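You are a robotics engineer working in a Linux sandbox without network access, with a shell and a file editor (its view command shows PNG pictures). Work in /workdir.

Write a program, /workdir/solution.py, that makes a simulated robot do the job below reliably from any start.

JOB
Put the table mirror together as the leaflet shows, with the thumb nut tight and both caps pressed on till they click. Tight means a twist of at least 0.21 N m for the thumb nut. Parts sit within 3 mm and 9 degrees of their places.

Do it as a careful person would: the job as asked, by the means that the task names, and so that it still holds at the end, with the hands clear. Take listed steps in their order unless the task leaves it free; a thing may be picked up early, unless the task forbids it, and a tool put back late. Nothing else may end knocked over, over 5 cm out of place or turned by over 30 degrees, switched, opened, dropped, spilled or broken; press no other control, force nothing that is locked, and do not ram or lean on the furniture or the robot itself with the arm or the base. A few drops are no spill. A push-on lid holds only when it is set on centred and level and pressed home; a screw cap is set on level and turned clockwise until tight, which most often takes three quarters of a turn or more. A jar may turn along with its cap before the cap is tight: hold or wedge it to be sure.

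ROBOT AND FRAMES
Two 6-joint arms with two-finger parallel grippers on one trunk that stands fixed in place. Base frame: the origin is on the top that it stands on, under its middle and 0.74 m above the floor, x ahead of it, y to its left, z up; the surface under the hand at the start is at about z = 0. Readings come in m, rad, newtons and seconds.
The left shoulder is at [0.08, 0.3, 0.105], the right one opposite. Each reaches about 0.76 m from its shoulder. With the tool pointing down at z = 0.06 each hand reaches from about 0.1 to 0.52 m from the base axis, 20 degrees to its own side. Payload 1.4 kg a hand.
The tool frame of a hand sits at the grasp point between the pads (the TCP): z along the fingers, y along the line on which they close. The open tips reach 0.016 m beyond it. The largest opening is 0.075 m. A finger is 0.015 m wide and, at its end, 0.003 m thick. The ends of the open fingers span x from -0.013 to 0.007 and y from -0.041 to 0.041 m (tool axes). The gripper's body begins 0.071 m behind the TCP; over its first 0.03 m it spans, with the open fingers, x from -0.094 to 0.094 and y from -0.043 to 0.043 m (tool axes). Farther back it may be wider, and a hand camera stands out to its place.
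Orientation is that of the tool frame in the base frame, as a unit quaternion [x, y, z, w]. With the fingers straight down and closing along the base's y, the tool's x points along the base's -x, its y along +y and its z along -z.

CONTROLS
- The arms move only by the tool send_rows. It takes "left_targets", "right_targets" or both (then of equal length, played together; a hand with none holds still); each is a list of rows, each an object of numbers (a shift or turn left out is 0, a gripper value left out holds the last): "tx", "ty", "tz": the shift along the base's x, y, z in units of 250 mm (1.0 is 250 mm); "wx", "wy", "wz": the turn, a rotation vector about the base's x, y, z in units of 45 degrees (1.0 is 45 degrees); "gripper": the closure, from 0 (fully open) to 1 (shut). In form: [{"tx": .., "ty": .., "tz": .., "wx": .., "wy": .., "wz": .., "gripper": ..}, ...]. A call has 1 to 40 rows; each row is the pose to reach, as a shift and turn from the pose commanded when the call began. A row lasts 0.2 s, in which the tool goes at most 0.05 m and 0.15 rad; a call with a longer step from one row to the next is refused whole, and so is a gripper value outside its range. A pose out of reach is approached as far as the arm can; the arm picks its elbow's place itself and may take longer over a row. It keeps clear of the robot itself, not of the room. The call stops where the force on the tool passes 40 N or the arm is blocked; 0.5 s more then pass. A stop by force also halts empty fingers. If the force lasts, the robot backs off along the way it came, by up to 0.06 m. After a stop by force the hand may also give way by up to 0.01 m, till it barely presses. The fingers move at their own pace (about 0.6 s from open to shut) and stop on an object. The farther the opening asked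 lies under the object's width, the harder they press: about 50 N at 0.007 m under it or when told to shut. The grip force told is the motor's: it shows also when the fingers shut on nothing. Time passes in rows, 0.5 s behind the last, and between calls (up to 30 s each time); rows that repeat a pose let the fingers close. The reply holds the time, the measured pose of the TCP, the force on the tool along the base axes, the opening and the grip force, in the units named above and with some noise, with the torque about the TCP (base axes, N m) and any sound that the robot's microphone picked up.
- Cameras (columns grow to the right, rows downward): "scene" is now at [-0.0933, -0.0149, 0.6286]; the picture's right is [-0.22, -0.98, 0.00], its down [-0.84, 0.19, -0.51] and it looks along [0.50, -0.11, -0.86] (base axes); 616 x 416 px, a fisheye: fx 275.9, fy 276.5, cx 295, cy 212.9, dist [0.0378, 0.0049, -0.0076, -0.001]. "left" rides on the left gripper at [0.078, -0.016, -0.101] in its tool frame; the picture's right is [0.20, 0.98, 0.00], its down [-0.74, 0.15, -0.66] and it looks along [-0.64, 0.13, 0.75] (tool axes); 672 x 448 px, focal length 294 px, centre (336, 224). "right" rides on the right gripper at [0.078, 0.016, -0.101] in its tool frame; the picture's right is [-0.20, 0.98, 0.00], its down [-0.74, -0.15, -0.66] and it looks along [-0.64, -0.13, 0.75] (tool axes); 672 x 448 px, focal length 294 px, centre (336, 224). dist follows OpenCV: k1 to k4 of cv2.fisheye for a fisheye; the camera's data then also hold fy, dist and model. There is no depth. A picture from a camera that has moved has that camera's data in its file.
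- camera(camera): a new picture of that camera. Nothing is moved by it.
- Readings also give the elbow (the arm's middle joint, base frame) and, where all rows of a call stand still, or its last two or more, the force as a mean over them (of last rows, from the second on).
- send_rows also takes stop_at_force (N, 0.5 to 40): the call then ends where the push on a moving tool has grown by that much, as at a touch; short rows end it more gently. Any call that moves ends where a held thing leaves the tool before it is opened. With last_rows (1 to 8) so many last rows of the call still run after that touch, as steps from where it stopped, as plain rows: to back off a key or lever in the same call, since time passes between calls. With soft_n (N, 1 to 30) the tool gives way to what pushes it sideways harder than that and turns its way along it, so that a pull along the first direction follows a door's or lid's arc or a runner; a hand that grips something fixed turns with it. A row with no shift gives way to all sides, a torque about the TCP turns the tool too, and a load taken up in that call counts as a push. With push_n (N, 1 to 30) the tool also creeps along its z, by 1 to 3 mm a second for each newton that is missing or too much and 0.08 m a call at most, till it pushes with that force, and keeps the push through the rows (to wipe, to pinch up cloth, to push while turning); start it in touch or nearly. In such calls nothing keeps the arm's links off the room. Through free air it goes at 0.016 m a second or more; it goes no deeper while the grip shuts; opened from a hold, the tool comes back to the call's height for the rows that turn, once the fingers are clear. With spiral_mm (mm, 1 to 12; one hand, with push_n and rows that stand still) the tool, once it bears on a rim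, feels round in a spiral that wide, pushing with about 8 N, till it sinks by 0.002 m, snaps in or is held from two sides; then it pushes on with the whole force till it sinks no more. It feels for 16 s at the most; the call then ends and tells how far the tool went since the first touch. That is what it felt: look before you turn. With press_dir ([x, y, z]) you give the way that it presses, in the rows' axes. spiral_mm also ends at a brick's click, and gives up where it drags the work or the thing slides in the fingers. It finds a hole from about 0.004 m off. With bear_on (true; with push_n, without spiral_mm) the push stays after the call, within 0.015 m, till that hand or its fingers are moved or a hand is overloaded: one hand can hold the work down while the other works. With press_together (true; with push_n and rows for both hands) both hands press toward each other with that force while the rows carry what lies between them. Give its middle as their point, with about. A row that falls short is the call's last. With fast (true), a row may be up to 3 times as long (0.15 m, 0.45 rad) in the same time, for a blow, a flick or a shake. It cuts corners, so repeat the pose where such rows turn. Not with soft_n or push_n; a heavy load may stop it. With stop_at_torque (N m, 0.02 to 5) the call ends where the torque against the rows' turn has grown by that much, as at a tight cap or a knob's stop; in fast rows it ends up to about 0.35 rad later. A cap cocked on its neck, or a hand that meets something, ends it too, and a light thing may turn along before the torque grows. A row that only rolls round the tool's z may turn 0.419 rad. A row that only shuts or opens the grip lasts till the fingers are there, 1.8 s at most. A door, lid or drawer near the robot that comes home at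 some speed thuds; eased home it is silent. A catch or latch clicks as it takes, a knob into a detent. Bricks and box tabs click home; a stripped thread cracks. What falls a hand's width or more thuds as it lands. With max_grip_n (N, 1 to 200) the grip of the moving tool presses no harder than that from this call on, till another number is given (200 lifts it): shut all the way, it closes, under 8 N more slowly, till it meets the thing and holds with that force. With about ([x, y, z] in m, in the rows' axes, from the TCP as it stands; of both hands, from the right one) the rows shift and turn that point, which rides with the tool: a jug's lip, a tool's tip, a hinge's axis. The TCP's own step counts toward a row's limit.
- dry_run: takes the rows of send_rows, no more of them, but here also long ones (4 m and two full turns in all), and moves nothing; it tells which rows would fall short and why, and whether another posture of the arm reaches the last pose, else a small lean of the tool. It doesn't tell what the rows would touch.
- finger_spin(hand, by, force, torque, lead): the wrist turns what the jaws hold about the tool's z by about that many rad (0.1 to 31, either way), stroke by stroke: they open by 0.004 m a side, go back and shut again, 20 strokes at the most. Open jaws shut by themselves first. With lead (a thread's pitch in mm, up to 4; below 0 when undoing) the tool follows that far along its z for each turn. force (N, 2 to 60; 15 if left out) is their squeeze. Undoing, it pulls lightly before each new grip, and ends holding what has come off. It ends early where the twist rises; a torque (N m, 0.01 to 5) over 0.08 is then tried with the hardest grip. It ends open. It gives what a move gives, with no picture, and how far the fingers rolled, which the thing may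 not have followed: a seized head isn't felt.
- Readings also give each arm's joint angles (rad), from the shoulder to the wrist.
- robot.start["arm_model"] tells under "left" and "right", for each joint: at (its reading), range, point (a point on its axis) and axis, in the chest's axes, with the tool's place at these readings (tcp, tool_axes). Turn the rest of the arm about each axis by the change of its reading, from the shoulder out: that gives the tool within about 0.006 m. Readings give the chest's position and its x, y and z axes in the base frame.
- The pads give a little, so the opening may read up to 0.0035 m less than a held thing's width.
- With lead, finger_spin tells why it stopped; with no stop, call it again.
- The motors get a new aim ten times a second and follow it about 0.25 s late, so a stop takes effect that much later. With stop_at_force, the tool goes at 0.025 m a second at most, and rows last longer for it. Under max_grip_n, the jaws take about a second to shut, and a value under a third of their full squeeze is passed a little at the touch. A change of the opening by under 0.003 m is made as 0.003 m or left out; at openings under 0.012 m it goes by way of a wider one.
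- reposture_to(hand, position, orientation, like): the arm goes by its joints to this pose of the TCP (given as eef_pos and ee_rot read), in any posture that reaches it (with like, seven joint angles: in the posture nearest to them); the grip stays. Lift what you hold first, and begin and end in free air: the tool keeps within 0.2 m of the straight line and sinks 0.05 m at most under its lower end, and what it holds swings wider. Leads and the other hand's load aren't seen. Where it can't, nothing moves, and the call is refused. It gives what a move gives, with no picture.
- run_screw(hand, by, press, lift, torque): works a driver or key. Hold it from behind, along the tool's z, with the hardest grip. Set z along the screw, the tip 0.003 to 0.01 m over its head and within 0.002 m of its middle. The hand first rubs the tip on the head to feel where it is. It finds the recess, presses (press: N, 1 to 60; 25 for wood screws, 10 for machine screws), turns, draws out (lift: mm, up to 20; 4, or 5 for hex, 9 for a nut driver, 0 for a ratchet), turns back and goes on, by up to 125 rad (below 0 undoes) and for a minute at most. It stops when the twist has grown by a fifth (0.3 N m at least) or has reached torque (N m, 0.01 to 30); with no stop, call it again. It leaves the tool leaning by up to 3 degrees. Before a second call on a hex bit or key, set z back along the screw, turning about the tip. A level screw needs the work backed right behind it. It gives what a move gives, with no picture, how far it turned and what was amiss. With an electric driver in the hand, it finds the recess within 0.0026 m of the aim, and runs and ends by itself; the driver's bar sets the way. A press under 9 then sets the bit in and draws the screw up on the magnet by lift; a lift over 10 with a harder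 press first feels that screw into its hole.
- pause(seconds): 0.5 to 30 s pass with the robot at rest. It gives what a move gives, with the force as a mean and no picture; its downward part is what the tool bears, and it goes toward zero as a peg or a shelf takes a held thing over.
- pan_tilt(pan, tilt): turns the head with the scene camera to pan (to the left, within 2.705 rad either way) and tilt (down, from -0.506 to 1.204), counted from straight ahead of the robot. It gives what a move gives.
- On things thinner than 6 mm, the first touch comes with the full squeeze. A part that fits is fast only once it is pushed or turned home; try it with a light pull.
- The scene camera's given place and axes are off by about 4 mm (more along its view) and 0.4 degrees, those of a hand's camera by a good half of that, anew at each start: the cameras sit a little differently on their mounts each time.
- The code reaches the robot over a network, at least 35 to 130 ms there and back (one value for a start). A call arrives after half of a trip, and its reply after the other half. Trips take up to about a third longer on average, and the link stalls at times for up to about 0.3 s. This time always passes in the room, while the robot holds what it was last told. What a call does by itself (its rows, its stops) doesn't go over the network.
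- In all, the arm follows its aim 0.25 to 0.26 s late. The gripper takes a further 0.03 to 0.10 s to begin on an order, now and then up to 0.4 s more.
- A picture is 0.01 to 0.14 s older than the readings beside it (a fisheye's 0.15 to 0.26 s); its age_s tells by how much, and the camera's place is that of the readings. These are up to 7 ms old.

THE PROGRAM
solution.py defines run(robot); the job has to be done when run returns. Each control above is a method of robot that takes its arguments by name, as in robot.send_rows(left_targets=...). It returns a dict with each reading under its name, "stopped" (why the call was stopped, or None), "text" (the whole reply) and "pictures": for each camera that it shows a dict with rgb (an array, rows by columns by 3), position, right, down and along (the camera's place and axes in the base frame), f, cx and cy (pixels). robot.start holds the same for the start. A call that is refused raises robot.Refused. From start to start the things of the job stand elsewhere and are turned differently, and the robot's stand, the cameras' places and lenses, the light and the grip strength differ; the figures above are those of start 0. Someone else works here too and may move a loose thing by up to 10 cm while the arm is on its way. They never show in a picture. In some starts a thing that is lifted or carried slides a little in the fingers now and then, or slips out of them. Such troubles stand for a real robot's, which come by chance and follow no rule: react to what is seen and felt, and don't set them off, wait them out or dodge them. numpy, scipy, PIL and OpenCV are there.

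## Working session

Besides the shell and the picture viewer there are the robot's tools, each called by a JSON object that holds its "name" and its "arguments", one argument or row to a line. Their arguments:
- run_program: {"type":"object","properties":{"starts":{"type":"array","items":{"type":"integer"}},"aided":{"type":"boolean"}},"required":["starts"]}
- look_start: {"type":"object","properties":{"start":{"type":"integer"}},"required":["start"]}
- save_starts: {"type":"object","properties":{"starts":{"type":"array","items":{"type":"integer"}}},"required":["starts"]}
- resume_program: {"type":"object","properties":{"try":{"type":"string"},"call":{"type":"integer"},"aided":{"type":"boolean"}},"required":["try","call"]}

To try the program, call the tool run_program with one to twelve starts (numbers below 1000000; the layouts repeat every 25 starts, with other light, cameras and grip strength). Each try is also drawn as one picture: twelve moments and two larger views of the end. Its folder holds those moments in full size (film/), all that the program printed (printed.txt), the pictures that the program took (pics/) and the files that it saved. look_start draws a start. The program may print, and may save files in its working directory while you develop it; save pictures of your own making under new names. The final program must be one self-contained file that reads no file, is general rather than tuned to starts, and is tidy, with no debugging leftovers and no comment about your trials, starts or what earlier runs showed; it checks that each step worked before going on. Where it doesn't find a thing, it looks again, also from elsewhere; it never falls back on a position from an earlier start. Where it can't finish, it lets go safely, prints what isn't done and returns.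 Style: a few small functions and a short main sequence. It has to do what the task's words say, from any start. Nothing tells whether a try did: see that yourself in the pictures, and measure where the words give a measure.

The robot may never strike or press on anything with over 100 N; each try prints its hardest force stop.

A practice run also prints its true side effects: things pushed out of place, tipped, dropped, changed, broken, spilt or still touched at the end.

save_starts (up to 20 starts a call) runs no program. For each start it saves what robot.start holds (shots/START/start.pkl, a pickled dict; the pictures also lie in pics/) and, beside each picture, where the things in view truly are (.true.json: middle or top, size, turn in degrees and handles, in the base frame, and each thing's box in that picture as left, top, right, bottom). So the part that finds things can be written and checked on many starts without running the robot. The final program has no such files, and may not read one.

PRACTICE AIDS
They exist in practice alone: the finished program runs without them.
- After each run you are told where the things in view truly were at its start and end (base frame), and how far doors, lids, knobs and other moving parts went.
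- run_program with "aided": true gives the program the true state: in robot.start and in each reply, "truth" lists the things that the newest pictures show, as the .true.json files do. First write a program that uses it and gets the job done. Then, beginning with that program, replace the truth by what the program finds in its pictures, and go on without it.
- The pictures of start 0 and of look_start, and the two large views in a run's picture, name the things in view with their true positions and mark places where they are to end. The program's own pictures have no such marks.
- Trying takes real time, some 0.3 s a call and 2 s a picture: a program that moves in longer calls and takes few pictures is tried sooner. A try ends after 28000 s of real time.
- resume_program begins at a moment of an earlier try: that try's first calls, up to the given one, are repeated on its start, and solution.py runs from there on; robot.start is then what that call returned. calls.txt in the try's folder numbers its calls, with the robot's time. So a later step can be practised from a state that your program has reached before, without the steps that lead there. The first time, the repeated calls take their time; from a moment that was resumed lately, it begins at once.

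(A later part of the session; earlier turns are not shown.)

View /tmp/a.png

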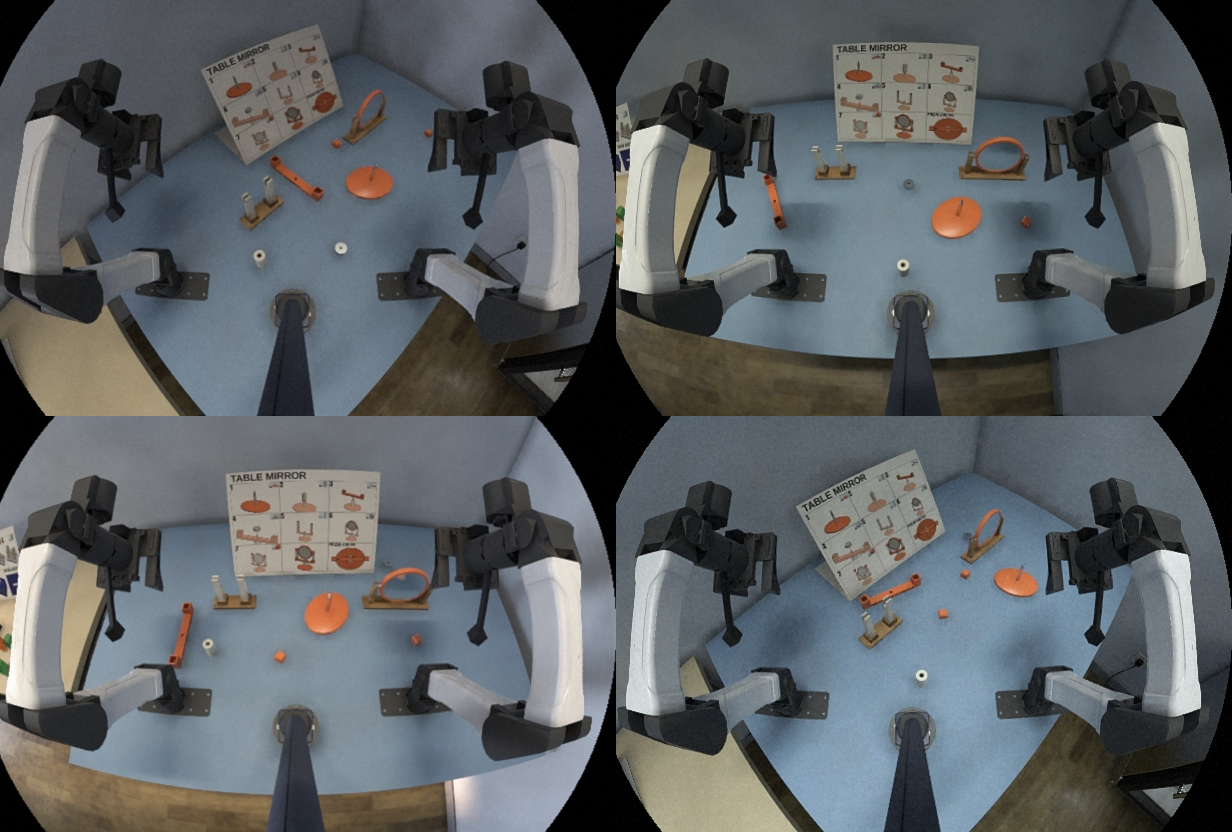

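```bash
cd /workdir && cat exp1.py exp3.py | head -80; for r in 016 017; do echo == $r; cut -c1-200 runs/${r}_start0/printed.txt | grep -v "look" | head -60; done
```

```text
def option(w,name,costs):
    a,k=np.unravel_index(costs.argmin(),costs.shape); log(name,SIDES[a],'style',k,costs.min()); return w.arms[SIDES[a]],k
def goal_of(w,arm,name,target):
    b=w.belief; now=b.pose(name); n=shape_of(name).symmetry; yaw=unframe(inv(target)@now)[5]
    if n<12: yaw=round(yaw*n/2/np.pi)*2*np.pi/n
    return target@spin(yaw)
def steer(w,arm,name,target,tol=0.3,n=6):
    b=w.belief
    for i in range(n):
        b.loosen(name,spread(0.1,0.1)); w.look(arm.side); g=goal_of(w,arm,name,target()); e=unframe(inv(g)@b.pose(name))
        log('steer',e,'sd',np.sqrt(np.diag(b.doubt('foot',name))))
        if norm(e[:2])<tol*MM and abs(e[2])<1.2*MM and norm(e[3:])<1*DEG or i==n-1: break
        w.glide(arm,g@inv(b.relate(arm.side,name)[0]))
def release(w,arm,name,parent,pose,sigma):
    b=w.belief; w.grip(arm,gape(name)); arm.held=None
    b.define(name,pose,sigma,parent); door=doorway(w,arm,b.pose(arm.side),name); w.glide(arm,door); w.look(arm.side)
def begin(robot):
    w=World(robot); b=w.belief; from_truth(w,robot.start['truth'])
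    for side,arm in w.arms.items():
        v=w.view(side,robot.start['pictures'][side]); v.things={}; log('hand',w.measure(v,'hand '+side),w.last[:2])
    for side,arm in w.arms.items():
        w.travel(arm,PARK); log('park',(arm.angles()-PARK).round(4).tolist())
    w.look('scene')
    return w
def run(robot):
    watchdog(1500); robot=Proxy(robot); w=begin(robot); b=w.belief
    site=choose_site(w); log('site',unframe(site))
    room=Room(w,w.poses('foot'))
    arm,k=option(w,'foot',pick_efforts(w,'foot',b.pose('foot'),room)+pick_efforts(w,'foot',site,room))
    pick(w,arm,'foot',k)
    tool=best_tool(w,arm,'foot',k,site,0.012,room); w.travel(arm,arm.solve(frame(Z*0.012)@tool))
    steer(w,arm,'foot',lambda:frame(Z*0.005)@site,2,2)
    w.glide(arm,frame(-Z*0.002)@goal_of(w,arm,'foot',site)@inv(b.relate(arm.side,'foot')[0]),pace=0.003); e=unframe(b.pose('foot')); log('down',e)
    release(w,arm,'foot',None,frame(e[:3]*[1,1,0],Z*e[5]),spread([2,2,0.1],[0.1,0.1,2]))
    checkpoint(w,'foot')
    name='column'; seat=lambda:b.pose('foot')@seat_of(name); room=Room(w,w.poses(name))
    last=arm; arm,k=option(w,name,pick_efforts(w,name,b.pose(name),room)+seat_efforts(w,name,seat(),room))
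    if last is not arm: w.travel(last,PARK)
    pick(w,arm,name,k); top=SEATS[name][2]*MM
    tool=best_tool(w,arm,name,k,seat(),top+HOVER,room); w.travel(arm,arm.solve(frame(Z*(top+HOVER))@tool))
    steer(w,arm,name,lambda:frame(Z*(top+0.003))@seat())
    checkpoint(w,'column_above')
    g=goal_of(w,arm,name,seat())
    for z in (top-0.004,top-0.015,top-0.035,0.02,0.002,-0.003):
        w.glide(arm,frame(Z*z)@g@inv(b.relate(arm.side,name)[0]),pace=0.004,press=True); e=unframe(inv(g)@b.pose(name)); log('insert',round(z*1e3),e,robot.last[arm.side+'_ft_force'])
        if e[2]-z>0.008: break
    w.look(arm.side); log(unframe(inv(goal_of(w,arm,name,seat()))@b.pose(name)))
    checkpoint(w,'column_in')
def run(robot):
    watchdog(900); robot=Proxy(robot); w=restore(robot,'/workdir/runs/010_start0/ck_foot.pkl'); b=w.belief; arm=w.arms['right']
    w.glide(arm,frame([0.03,0.02,0.02])@b.pose('right')); aim=arm.q+arm.friction(arm.q)*arm.heading; q0=arm.q.copy(); a0=aim.copy(); print(arm.heading,q0)
    def rd(tag,o):
        w.take(o); print(tag,f"{o['t']:.1f}",((aim-a0)*1e3).round().astype(int),((arm.q-q0)*1e3).round(1),(np.array(o['right_joint angles'])[arm.used]*1e3-q0*1e3).round().astype(int))
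    def send(new,n=3):
        nonlocal aim
        A,B=arm.forward(aim),arm.forward(new); r=np.r_[(B-A)[:3,3]/0.25,unframe(B@inv(A))[3:]/(45*DEG)]; aim=new
        rd('move',robot.send_rows(right_targets=[dict(zip(("tx","ty","tz","wx","wy","wz"),r.tolist()))]*n))
    for i in range(3): rd('paus',robot.pause(seconds=1))
    T=camera_pose(robot.camera(camera='right')['pictures']['right']); print('cam',((arm.inverse(T@inv(arm.mount))-q0)*1e3).round(1))
    for i in range(3): send(aim)
    h=arm.heading.copy()
    for s in [1]*3+[-1]*12+[1]*12: send(aim+h*s*0.005)
    for i in range(3): rd('paus',robot.pause(seconds=2))
    for s in [-1,1,-1,1]:
        send(aim+h*s*0.04); rd('paus',robot.pause(seconds=1))
    T=camera_pose(robot.camera(camera='right')['pictures']['right']); print('cam',((arm.inverse(T@inv(arm.mount))-q0)*1e3).round(1))
    o=robot.last
    rd('repo',robot.reposture_to(hand='right',position=o['right_eef_pos'],orientation=o['right_ee_rot'])); print(robot.last['text'])
== 016
[211] turn 31 [ 0.5  0.7  2.2  0.  -0.4 31.3] [1.0, 1.0, 9.9] [-0.17, 0.23, 0.08] 0.0281 1.2 2
[212] turn -119 [   0.4    0.6    1.4   -0.2   -2.3 -118.7] [2.0, 0.8, 7.2] [-0.07, -0.12, 0.06] 0.0281 5.6 23
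[213] turn -119 [  -0.2   -0.1    1.5   -0.5   -2.4 -119.1] [-1.4, -1.2, -4.8] [0.05, 0.03, 0.07] 0.0281 1.2 2
[215] nut [  -0.1   -0.1    2.5    0.1   -0.  -119.3] foot [120.3 -76.9  -0.1   0.1   0.   88.7]
[216] turn 31 [ 0.9  0.6  0.3 -0.9  0.6 31.5] [1.2, 3.0, 0.8] [0.05, 0.05, -0.07] 0.0493 6.4 23
[218] turn 31 [ 1.1  0.4 -0.1 -0.5 -0.6 31.6] [-1.6, 2.2, 4.8] [-0.21, -0.11, -0.03] 0.0281 1.2 2
[219] turn -119 [   0.8   -0.1   -0.4    0.1   -0.9 -118.6] [1.8, 1.4, 5.7] [0.07, -0.11, 0.11] 0.0281 5.6 23
[220] turn -119 [  -0.3    0.3    0.    -0.1   -0.6 -119.1] [-1.2, -2.8, -6.6] [0.12, -0.04, 0.05] 0.0281 1.2 2
[222] nut [  -0.    -0.1    2.1    0.    -0.  -122.8] foot [120.2 -77.1  -0.1   0.1   0.   93.9]
[223] turn 31 [ 0.3 -1.4  1.6 -0.6 -0.  31.1] [0.8, 3.0, 1.0] [0.05, 0.03, -0.03] 0.049 6.3 23
[225] turn 31 [-0.4 -0.6  0.8 -0.3  0.1 31.3] [-1.1, -0.4, 9.4] [-0.24, -0.01, 0.07] 0.0284 1.2 2
[226] send_rows STOP stopped in row 21 (right hand): the torque grew by the amount asked; the commanded pose is now the measured one stopped in row 21 (right hand): the torque grew by the amount asked
[226] turn -119 [   0.1    1.2    0.7    0.    -1.1 -100.8] [-1.0, -0.6, -0.7] [-0.17, -0.02, -0.28] 0.0281 5.4 23
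t: 397.5
left_eef_pos: [0.2299, 0.3008, 0.1999]
left_ee_rot: [0.0, 0.977, -0.002, 0.214]
left_ft_force: [-0.5, -0.2, 0.8]
left_moment: [0.01, 0.03, -0.01]
left_grip_width: 0.0749
left_finger_force: 0.0
left_joint angles: [-0.01, -0.555, 0.0, 1.927, 1.337, 1.564, -0.007]
left_elbow: [-0.059, 0.2989, 0.3289]
right_eef_pos: [0.1134, -0.0677, 0.0973]
right_ee_rot: [-0.076, 0.996, 0.033, 0.014]
right_ft_force: [-1.0, -0.6, -0.7]
right_moment: [-0.17, -0.02, -0.28]
right_grip_width: 0.0281
right_finger_force: 49.2
right_joint angles: [1.182, -0.113, 0.0, 2.04, 1.143, 1.567, 1.03]
right_elbow: [0.0561, -0.3088, 0.3672]
right joints allow a turn about the tool's z of: [1.047, -3.316]
chest position: [-0.0, -0.0001, 0.1049]
chest axes: [[1.0, 0.0, 0.0], [0.0, 1.0, 0.0], [0.0, 0.0, 1.0]]
head pan, tilt: [-0.222, 1.03]
stopped in row 21 (right hand): the torque grew by the amount asked; the commanded pose is now the measured one
[226] CHECKPOINT tight
[227] raw 0 0 [  -0.3    1.1    0.9   -0.    -1.1 -100.1] [-1.5, -0.5, -0.4] [-0.23, -0.04, -0.07] 0.0281
[228] raw 0 3 [  -0.2    0.8    0.9   -0.    -1.1 -100.7] [0.5, 0.6, 0.2] [-0.17, 0.12, 0.11] 0.0281
[229] raw 0 3 [   0.1    0.9    0.8   -0.1   -1.  -102.3] [0.8, 0.7, 1.1] [0.24, -0.04, 0.22] 0.0281
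[230] raw 0 3 [   1.1    1.6    0.8   -0.3   -0.7 -105.5] [1.1, 2.7, 2.0] [-0.06, 0.05, 0.3] 0.0281
[231] raw 0 3 [   0.1    1.4    0.7   -0.6   -1.2 -108.1] [1.6, 3.0, 2.1] [-0.2, 0.03, 0.29] 0.0281
[232] foot [118.9 -77.3  -0.1   0.1   0.   88.4]
[233] raw -5 0 [   0.2    0.1    0.5   -0.4   -1.4 -103. ] [1.3, 3.6, 5.8] [-0.33, 0.06, 0.26] 0.0281
[234] raw 0 3 [   0.3   -0.2    0.4   -0.6   -1.6 -104.9] [2.2, 1.6, 5.7] [-0.08, 0.0, 0.38] 0.0281
[235] raw 0 3 [   0.    -0.4    0.4   -0.7   -1.9 -107.6] [2.3, 0.6, 5.7] [-0.12, 0.07, 0.45] 0.0281
[236] raw 0 3 [  -0.    -0.3    0.3   -0.8   -2.2 -110.7] [2.2, 1.4, 4.8] [-0.09, 0.03, 0.47] 0.0281
[237] raw 0 3 [   0.5   -0.6    0.3   -1.2   -2.1 -114.2] [1.8, 1.6, 5.3] [-0.25, 0.12, 0.45] 0.0281
[238] foot [119.4 -76.7  -0.1   0.1   0.   84.6]
[239] raw -5 0 [   0.1    0.3    0.    -0.7   -2.5 -111.1] [1.8, 2.1, 8.9] [-0.41, 0.12, 0.34] 0.0284
[240] raw 0 3 [   0.2    0.2   -0.1   -0.7   -2.6 -112.9] [3.2, 1.8, 9.2] [-0.35, 0.12, 0.54] 0.0284
[241] raw 0 3 [   0.2    0.1   -0.2   -0.6   -2.9 -115.7] [1.9, -0.4, 8.3] [-0.14, 0.02, 0.55] 0.0284
[242] raw 0 3 [   0.4   -0.3   -0.3   -0.9   -2.8 -118.1] [2.3, -0.4, 9.0] [-0.14, 0.04, 0.6] 0.0284
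[243] raw 0 3 [   0.3   -0.5   -0.5   -0.9   -2.9 -121.2] [1.5, -0.9, 8.5] [-0.25, -0.08, 0.68] 0.0284
[244] foot [119.6 -76.7  -0.1   0.1   0.   83.2]
[245] raw -5 0 [   0.6    0.1   -0.4   -0.9   -2.8 -120.4] [1.3, 0.1, 14.1] [-0.38, 0.07, 0.46] 0.0284
[246] raw 0 3 [   0.2    0.3   -0.8   -0.7   -3.  -123.4] [0.9, 0.1, 13.0] [-0.33, 0.02, 0.52] 0.0284
[247] raw 0 3 [   0.5    0.4   -1.3   -0.5   -3.2 -128.4] [0.6, -1.6, 12.7] [-0.27, -0.12, 0.22] 0.0284
[248] raw 0 3 [   0.3    0.1   -1.4   -0.8   -2.9 -131. ] [0.8, -1.1, 14.2] [-0.25, -0.04, 0.28] 0.0284
[249] raw 0 3 [   0.4    0.4   -1.5   -0.7   -3.  -134.6] [2.3, 0.2, 12.8] [-0.32, 0.15, 0.19] 0.0284
[250] foot [119.3 -77.3  -0.1   0.1   0.   83.1]
== 017
[211] turn -119 [   0.4    0.4    0.6   -0.6   -2.2 -118.8] [2.9, 1.8, 5.7] [-0.29, -0.01, 0.06] 0.0281
[212] turn -119 [  -0.8    0.4    1.6   -1.    -2.  -119.3] [-0.2, -0.1, -1.9] [0.04, 0.01, 0.03] 0.049
[213] nut [  -0.    -0.     1.3    0.1   -0.1 -119.7] foot [120.2 -77.   -0.1   0.1   0.   89. ] bar [   0.1   -0.4   66.3   -0.2   -0.  -179.9]
[214] turn 31 [ 1.2  0.5  1.5 -0.4  0.8 31.3] [0.4, 3.0, -0.1] [0.05, 0.02, -0.05] 0.049
[216] send_rows STOP stopped in row 3 (right hand): the torque grew by the amount asked; the commanded pose is now the measured one stopped in row 3 (right hand): the torque grew by the amount asked; 
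[216] turn -119 [ 1.4  0.6  1.2 -0.5  0.1 30.6] [-0.5, 0.9, 1.1] [-0.17, 0.03, -0.08] 0.0281
[217] turn 31 [ 0.2  0.1  1.4  0.   0.1 31.3] [0.0, 2.9, 1.1] [0.0, -0.05, -0.04] 0.049
[218] nut [ 0.1 -0.1  1.2  0.2  0.1 30. ] foot [120.2 -77.3  -0.1   0.1   0.   89. ] bar [   0.1   -0.4   66.3   -0.2   -0.1 -179.9]
[219] turn -30 [ -1.4   0.7  -0.5   0.3   0.1 -29.8] [-1.1, -3.4, -1.6] [-0.05, -0.04, 0.04] 0.049
[219] j6 0.02471289759809801
[220] CHECKPOINT snug
[221] turn -32 [ -1.1   0.2  -0.5   0.1   0.1 -31.6] [0.4, -1.5, 4.5] [0.1, 0.18, 0.09] 0.0281
[222] turn -34 [ -1.    0.3  -0.6  -0.1   0.1 -33.3] [0.3, -1.0, 6.1] [0.15, 0.19, 0.1] 0.0281
[223] turn -36 [ -1.    0.2  -0.6  -0.1   0.2 -35.7] [-0.3, -0.3, 6.4] [0.1, -0.02, 0.05] 0.0281
[224] turn -38 [ -0.9   0.1  -0.4  -0.2   0.1 -37.5] [0.8, 1.9, 3.5] [0.04, 0.14, 0.08] 0.0281
[225] turn -40 [ -1.   -0.1  -0.4  -0.2   0.2 -39.5] [0.3, 2.4, 3.7] [0.12, 0.05, 0.08] 0.0281
[226] turn -42 [ -1.2   0.   -0.6  -0.2   0.2 -41.5] [-0.7, 2.4, 3.7] [-0.03, 0.1, 0.08] 0.0281
[227] turn -44 [ -1.2   0.1  -0.5  -0.2   0.2 -43.6] [-0.3, 3.7, 4.4] [-0.02, 0.12, 0.08] 0.0281
[228] turn -46 [ -1.2   0.2  -0.5  -0.2   0.2 -45.5] [0.1, 2.9, 5.1] [-0.04, 0.18, 0.06] 0.0281
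[229] turn -48 [ -1.2   0.2  -0.5  -0.2   0.1 -47.5] [0.6, 2.7, 3.9] [0.02, 0.19, 0.11] 0.0281
[230] turn -50 [ -1.    0.3  -0.6  -0.2   0.1 -49.4] [-0.1, 2.3, 5.1] [-0.03, 0.23, 0.04] 0.0281
[231] turn -52 [ -1.1   0.4  -0.6  -0.2  -0.2 -51.8] [0.0, 3.5, 6.1] [-0.17, 0.07, 0.07] 0.0281
[232] turn -54 [ -1.    0.1  -0.7  -0.2  -0.1 -53.4] [-0.7, 1.5, 4.7] [0.0, -0.05, 0.07] 0.0281
[233] turn -56 [ -1.    0.5  -0.7  -0.2  -0.2 -55.6] [0.8, 1.5, 4.5] [0.03, 0.08, 0.07] 0.0281
[234] turn -58 [ -0.8   0.1  -0.8  -0.2  -0.1 -57.3] [-1.0, 2.3, 6.4] [0.13, -0.07, 0.06] 0.0281
[235] turn -60 [ -0.9   0.5  -0.7  -0.1  -0.3 -59.7] [0.2, 3.4, 5.5] [-0.27, -0.03, 0.03] 0.0281
[236] turn -62 [ -0.8   0.2  -0.9  -0.1  -0.2 -61.3] [-0.6, 2.0, 5.9] [0.0, -0.13, 0.07] 0.0281
[237] turn -64 [ -0.7   0.5  -0.9  -0.1  -0.2 -63.5] [-0.4, 1.4, 5.6] [0.01, -0.09, 0.06] 0.0281
[238] turn -66 [ -0.5   0.2  -0.9  -0.2  -0.2 -65.5] [0.8, 2.9, 6.2] [0.01, 0.01, 0.04] 0.0281
[239] turn -68 [ -0.8   0.3  -0.9  -0.1  -0.2 -67.5] [0.8, 2.2, 6.4] [0.06, 0.05, 0.11] 0.0281
[240] turn -70 [ -0.8   0.5  -1.   -0.1  -0.2 -69.5] [0.7, 2.1, 6.6] [-0.05, 0.11, 0.12] 0.0281
[241] turn -72 [ -0.8   0.4  -1.   -0.1  -0.2 -71.4] [-0.8, 1.3, 6.1] [-0.03, 0.0, 0.07] 0.0281
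[242] turn -74 [ -0.7   0.4  -1.   -0.1  -0.2 -73.4] [0.5, 3.4, 6.2] [-0.09, 0.0, 0.06] 0.0281
[243] turn -76 [ -0.7   0.5  -1.   -0.1  -0.3 -75.5] [-0.8, 2.9, 7.4] [-0.15, 0.12, 0.07] 0.0281
[244] turn -78 [ -0.6   0.4  -1.1  -0.1  -0.3 -77.7] [0.5, 2.7, 7.3] [-0.29, 0.05, 0.07] 0.0281
[245] turn -80 [ -0.4   0.9  -1.   -0.1  -0.3 -79.6] [0.5, 2.9, 8.7] [-0.16, 0.08, 0.09] 0.0281
[246] turn -80 [ -0.   -1.1   4.5  -0.3  -0.6 -79.4] [-0.7, -2.1, -1.0] [0.03, 0.06, -0.07] 0.049
[247] nut [  0.1  -0.    1.   -0.1   0.  -79.1] foot [120.9 -77.   -0.1   0.1   0.   88.3] bar [   0.1   -0.4   66.3   -0.2   -0.  -179.2]
[249] CHECKPOINT nut_done
[249] post 1 right style 1 1.3257089114072533
[254] pick err [-0.5  1.4  3.5 -0.4 -0.  -0.2]
[256] pick err [ 0.5  0.3 -0.7 -0.2  0.   0.1]
[257] width 0.0151
[258] in hand [ 0.6  0.2 -1.3 -0.   0.1  0.2]
[260] in hand [ 0.2 -0.1 -1.4 -0.2 -0.7 -0.2]
[262] steer [-1.8  2.6 12.1  0.7  0.8 -0.2] sd [0.5 0.3 0.6 0.1 0.6 0.5]
[264] steer [ 1.  -0.6 -0.4 -0.2 -0.4 -0.2] sd [0.4 0.3 0.5 0.1 0.4 0.4]
[266] steer [-0.2  0.2  0.2  0.  -0.   0.1] sd [0.3 0.3 0.4 0.1 0.4 0.4]
[266] CHECKPOINT post1_above
[267] insert 20 [-0.6 -0.2 20.   0.1 -0.   0.1] [1.3, 1.5, 1.4]
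[268] insert 15 [-1.  -0.1 15.7  0.1  0.1  0.1] [1.8, 1.2, 1.7]
[269] insert 8 [-0.7 -0.2  7.8  0.1 -0.1  0.2] [2.2, 1.5, 2.4]
[270] insert 2 [-0.8 -0.   2.3  0.1 -0.1  0.2] [1.2, 1.2, 2.5]
[271] insert -3 [-0.4  0.1 -1.7  0.3  0.2  0.1] [1.4, -0.2, 3.2]
[272] seen [-0.7 -0.3 -1.6  0.3  0.1  0.1]
[275] rest [ 0.2 -0.2 -0.7  0.1  1.8  0.2]
[275] CHECKPOINT post1_in
[275] post 2 left style 2 1.3783362470169194
[280] RELOCATE post 2 [289. -12.   8.   0.   0. -45.]
[285] pick err [-0.2 -1.6  0.9 -0.3  0.1 -0.3]
```

```bash
cd /workdir && for r in 018 019; do echo == $r; cut -c1-170 runs/${r}_start0/printed.txt | head -48; done; python - <<'E'
import pickle
s=pickle.load(open('shots/0/start.pkl','rb'))
print(s['arm_model']['left']['range'])
print([k for k in s])
E
```

```text
== 018
[309] mirror right style 3 1.526520557856407
[312] look r rac 0.92/75 !mir 0.33/88 cap1 0.91/90
[314] look s lea 0.99/236 foo 0.90/91 !pos2 0.52/58 !cro 0.52/120 !pos1 0.59/38 hol 0.74/101 rac 0.72/105 !mir 0.50/30 nut 0.74/37 cap2 0.77/31
[314] RELOCATE mirror [ 591. -314.   80.    0.    0.  -45.]
[316] look r rac 0.95/104 !mir 0.27/88 cap1 0.92/87
[318] look s lea 0.99/236 foo 0.91/91 !pos2 0.48/56 !cro 0.52/120 !pos1 0.53/39 hol 0.70/115 rac 0.73/107 !mir 0.55/30 nut 0.74/37 cap2 0.81/31
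[318] RELOCATE mirror [ 591. -314.   80.    0.    0.  -45.]
[320] look r rac 0.93/75 !mir 0.29/88 cap1 0.91/87
[322] look s lea 0.98/236 foo 0.90/91 !pos2 0.48/56 !cro 0.53/120 !pos1 0.57/38 hol 0.70/115 rac 0.70/107 !mir 0.52/30 nut 0.74/37 cap2 0.81/31
[322] RELOCATE mirror [ 591. -314.   80.    0.    0.  -45.]
[324] look r rac 0.89/76 !mir 0.27/88 cap1 0.90/87
[326] look s lea 0.98/236 foo 0.90/91 !pos2 0.47/56 !cro 0.51/120 !pos1 0.62/38 hol 0.68/115 rac 0.73/107 !mir 0.56/30 nut 0.74/37 cap2 0.81/31
[326] RELOCATE mirror [ 591. -314.   80.    0.    0.  -45.]
[328] look r rac 0.91/108 !mir 0.45/82 cap1 0.91/88
[330] look s lea 0.99/236 foo 0.90/91 !pos2 0.53/56 !cro 0.51/119 !pos1 0.62/38 hol 0.70/116 rac 0.70/107 !mir 0.57/30 nut 0.74/37 cap2 0.81/31
[330] RELOCATE mirror [ 591. -314.   80.    0.    0.  -45.]
[332] look r rac 0.92/106 !mir 0.26/88 cap1 0.92/88
[334] look s lea 0.98/236 foo 0.89/91 !pos2 0.49/56 !cro 0.52/119 !pos1 0.60/38 hol 0.72/116 rac 0.73/107 !mir 0.60/30 nut 0.74/37 cap2 0.77/31
[334] RELOCATE mirror [ 591. -314.   80.    0.    0.  -45.]
[336] look r rac 0.94/106 !mir 0.49/82 cap1 0.91/88
[338] look s lea 0.99/236 foo 0.89/91 !pos2 0.46/56 !cro 0.51/118 !pos1 0.59/38 hol 0.74/116 rac 0.72/107 !mir 0.65/30 nut 0.74/37 cap2 0.81/31
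[338] RELOCATE mirror [ 591. -314.   80.    0.    0.  -45.]
[340] look r rac 0.94/76 !mir 0.61/157 cap1 0.94/85
[342] look s lea 0.99/236 foo 0.90/91 !pos2 0.49/56 !cro 0.52/119 !pos1 0.61/38 hol 0.73/116 rac 0.72/107 !mir 0.59/30 nut 0.74/37 cap2 0.84/31
[342] RELOCATE mirror [ 591. -314.   80.    0.    0.  -45.]
[344] look r rac 0.88/79 !mir 0.28/88 cap1 0.95/87
[346] look s lea 0.99/236 foo 0.91/91 !pos2 0.46/56 !cro 0.55/119 !pos1 0.56/38 hol 0.69/116 rac 0.73/107 !mir 0.68/30 nut 0.74/37 cap2 0.84/31
[346] RELOCATE mirror [ 591. -314.   80.    0.    0.  -45.]
[348] look r rac 0.92/76 !mir 0.34/82 cap1 0.93/87
[350] look s lea 0.99/236 foo 0.90/91 !pos2 0.54/56 !cro 0.51/119 !pos1 0.57/38 hol 0.72/116 rac 0.75/107 !mir 0.61/30 nut 0.74/37 cap2 0.84/31
[350] RELOCATE mirror [ 591. -314.   80.    0.    0.  -45.]
[352] look r rac 0.97/105 !mir 0.23/87 cap1 0.93/87
[354] look s lea 0.99/236 foo 0.90/91 !pos2 0.52/56 !cro 0.51/118 !pos1 0.58/38 hol 0.73/116 rac 0.77/106 !mir 0.60/30 nut 0.75/37 cap2 0.81/31
[354] RELOCATE mirror [ 591. -314.   80.    0.    0.  -45.]
[356] look r rac 0.86/77 !mir 0.38/107 cap1 0.96/85
[358] look s lea 0.99/236 foo 0.90/91 !pos2 0.44/56 !cro 0.51/119 !pos1 0.59/38 hol 0.73/116 rac 0.70/106 !mir 0.63/30 nut 0.74/37 cap2 0.77/31
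[358] RELOCATE mirror [ 591. -314.   80.    0.    0.  -45.]
[360] look r rac 0.93/105 !mir 0.27/88 cap1 0.92/88
[362] look s lea 0.98/236 foo 0.90/90 !pos2 0.47/56 !cro 0.57/120 !pos1 0.57/39 hol 0.77/116 rac 0.72/106 !mir 0.62/30 nut 0.74/37 cap2 0.86/31
[362] RELOCATE mirror [ 591. -314.   80.    0.    0.  -45.]
[364] look r rac 0.97/102 !mir 0.38/84 cap1 0.93/85
[366] look s lea 0.99/236 foo 0.91/90 !pos2 0.51/56 !cro 0.53/120 !pos1 0.57/39 hol 0.76/116 rac 0.74/106 !mir 0.67/30 nut 0.74/37 cap2 0.87/31
[366] RELOCATE mirror [ 591. -314.   80.    0.    0.  -45.]
[368] look r rac 0.94/79 !mir 0.25/88 cap1 0.93/86
[370] look s lea 0.99/236 foo 0.91/90 !pos2 0.48/56 !cro 0.52/120 !pos1 0.56/39 hol 0.74/116 rac 0.75/106 !mir 0.59/30 nut 0.74/37 cap2 0.81/31
[370] RELOCATE mirror [ 591. -314.   80.    0.    0.  -45.]
[372] look r rac 0.91/78 !mir 0.26/88 cap1 0.93/86
[374] look s lea 0.99/236 foo 0.91/90 !pos2 0.51/56 !cro 0.53/120 !pos1 0.54/39 hol 0.74/116 rac 0.75/106 !mir 0.59/30 nut 0.74/37 cap2 0.84/31
== 019
[506] [12.4 -1.1 20.2  0.5  0.3 -0.4] [-4.8, 0.2, 12.4] [-0.07, 0.18, -0.07]
   lag [ -6.  23.  34. -52. -22.  -8.] tau [-0.46  2.94  1.93 -0.3   0.08 -0.03]
[507] [13.  -1.3 21.   0.5  0.2 -0.5] [-6.2, -0.6, 18.3] [-0.1, 0.24, -0.11]
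   lag [ -6.  35.  40. -67. -22.  -5.] tau [-0.33  4.4   3.03 -0.3  -0.08 -0.02]
[508] [13.3 -1.3 21.3  0.3 -0.  -0.4] [-8.4, -1.3, 21.1] [-0.12, 0.27, -0.11]
   lag [ -4.  50.  46. -84. -19.  -4.] tau [-0.34  4.95  3.02 -0.64 -0.11  0.02]
[509] [13.9 -1.4 22.   0.3 -0.2 -0.5] [-11.1, -2.4, 25.9] [-0.13, 0.3, -0.1]
   lag [  -4.   63.   52. -100.  -19.   -3.] tau [-0.3   6.    3.37 -0.97 -0.2   0.08]
[510] [15.3 -1.7 23.4  0.2 -0.2 -0.5] [-12.7, -1.5, 29.2] [-0.14, 0.28, -0.06]
   lag [  -4.   75.   55. -114.  -19.   -2.] tau [-0.76  6.81  3.9  -0.96 -0.02  0.08]
[511] [15.9 -1.8 24.   0.2 -0.3 -0.6] [-14.6, -2.6, 33.1] [-0.11, 0.37, -0.14]
   lag [  -4.   88.   61. -132.  -18.   -0.] tau [-0.55  7.62  4.18 -1.23 -0.13  0.05]
[512] send_rows STOP stopped in row 3 (right hand): the force on the tool passed its limit at 44 N (the readings are from after the stop); the commanded pose is now the m
[512] [12.  -1.1 20.9 -0.1 -1.2 -0.5] [-0.9, -0.9, 2.1] [-0.05, 0.05, -0.01]
   lag [0. 0. 0. 0. 0. 0.] tau [ 0.18  0.43  0.15 -0.17 -0.15  0.06]
[513] send_rows   stops so far: 1, the hardest at 44 N
[514] send_rows   stops so far: 1, the hardest at 44 N
[515] send_rows   stops so far: 1, the hardest at 44 N
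[516] send_rows   stops so far: 1, the hardest at 44 N
[516] [ 11.  -10.7  20.    0.1   1.5   1. ] [-1.7, -4.3, 13.4] [-0.1, 0.18, 0.08]
   lag [  6.  23.  31. -66.  18.   8.] tau [ 0.97  3.26  2.32 -0.36  0.32 -0.06]
[517] send_rows   stops so far: 1, the hardest at 44 N
[517] [ 11.7 -10.3  20.7  -0.2   1.1   0.9] [-2.9, -6.3, 15.8] [-0.09, 0.23, 0.1]
   lag [  7.  40.  30. -74.  22.   5.] tau [ 1.39  3.73  2.38 -0.63  0.27 -0.04]
[518] send_rows   stops so far: 1, the hardest at 44 N
[518] [ 11.6 -10.7  21.2  -0.3   0.9   0.9] [-4.8, -7.5, 18.6] [-0.1, 0.27, 0.04]
   lag [  8.  51.  37. -89.  24.   5.] tau [ 1.6   4.26  2.32 -1.04  0.35 -0.11]
[519] send_rows   stops so far: 1, the hardest at 44 N
[519] [ 11.8 -11.   21.6  -0.8   0.7   1.1] [-5.5, -9.4, 23.6] [-0.16, 0.27, 0.08]
   lag [  13.   65.   39. -100.   34.    6.] tau [ 2.03  5.52  3.23 -1.08  0.44 -0.09]
[520] send_rows   stops so far: 1, the hardest at 44 N
[520] [ 11.9 -11.2  21.5  -1.2   0.7   1.3] [-6.7, -10.4, 26.4] [-0.06, 0.34, 0.15]
   lag [  17.   77.   46. -120.   40.    5.] tau [ 2.12  6.09  3.4  -1.35  0.69 -0.11]
[521] send_rows   stops so far: 1, the hardest at 44 N
[521] [ 12.7 -11.9  22.9  -1.5   0.7   1.6] [-6.2, -12.7, 28.4] [-0.07, 0.35, 0.13]
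   lag [  21.   86.   49. -133.   48.    4.] tau [ 2.84  6.62  3.94 -1.23  0.5  -0.09]
[522] send_rows   stops so far: 1, the hardest at 44 N
[522] [ 13.5 -12.8  24.4  -1.8   0.9   2. ] [-8.9, -13.9, 33.1] [-0.13, 0.4, 0.16]
   lag [  25.   92.   55. -149.   54.    2.] tau [ 2.87  7.54  3.95 -1.81  0.76 -0.13]
[523] send_rows   stops so far: 1, the hardest at 44 N
[[ inf  inf  inf  inf  inf  inf  inf]
 [0.84 0.85 0.86 0.89 0.91 1.57  inf]]
[[ inf  inf  inf  inf  inf  inf  inf]
 [ inf 0.89  inf  inf  inf  inf  inf]]
[[ inf  inf 1.01 0.9  0.92  inf  inf]
 [ inf 0.89 0.63 0.56 0.57  inf  inf]]
[[1.1  0.73 0.64 0.66 0.69  inf  inf]
 [0.92 0.7   inf  inf  inf  inf  inf]]
[[-2.58309, 3.01942], [-1.53589, 2.05949], [0.0, 0.0], [0.03491, 3.05433], [-1.53589, 1.53589], [0.03491, 3.10669], [-2.05949, 2.05949]]
['stopped', 'text', 't', 'left_eef_pos', 'left_ee_rot', 'left_ft_force', 'left_moment', 'left_grip_width', 'left_finger_force', 'left_joint angles', 'left_elbow', 'right_eef_pos', 'right_ee_rot', 'right_ft_force', 'right_moment', 'right_grip_width', 'right_finger_force', 'right_joint angles', 'right_elbow', 'chest position', 'chest axes', 'head pan, tilt', 'pictures', 'arm_model']
```

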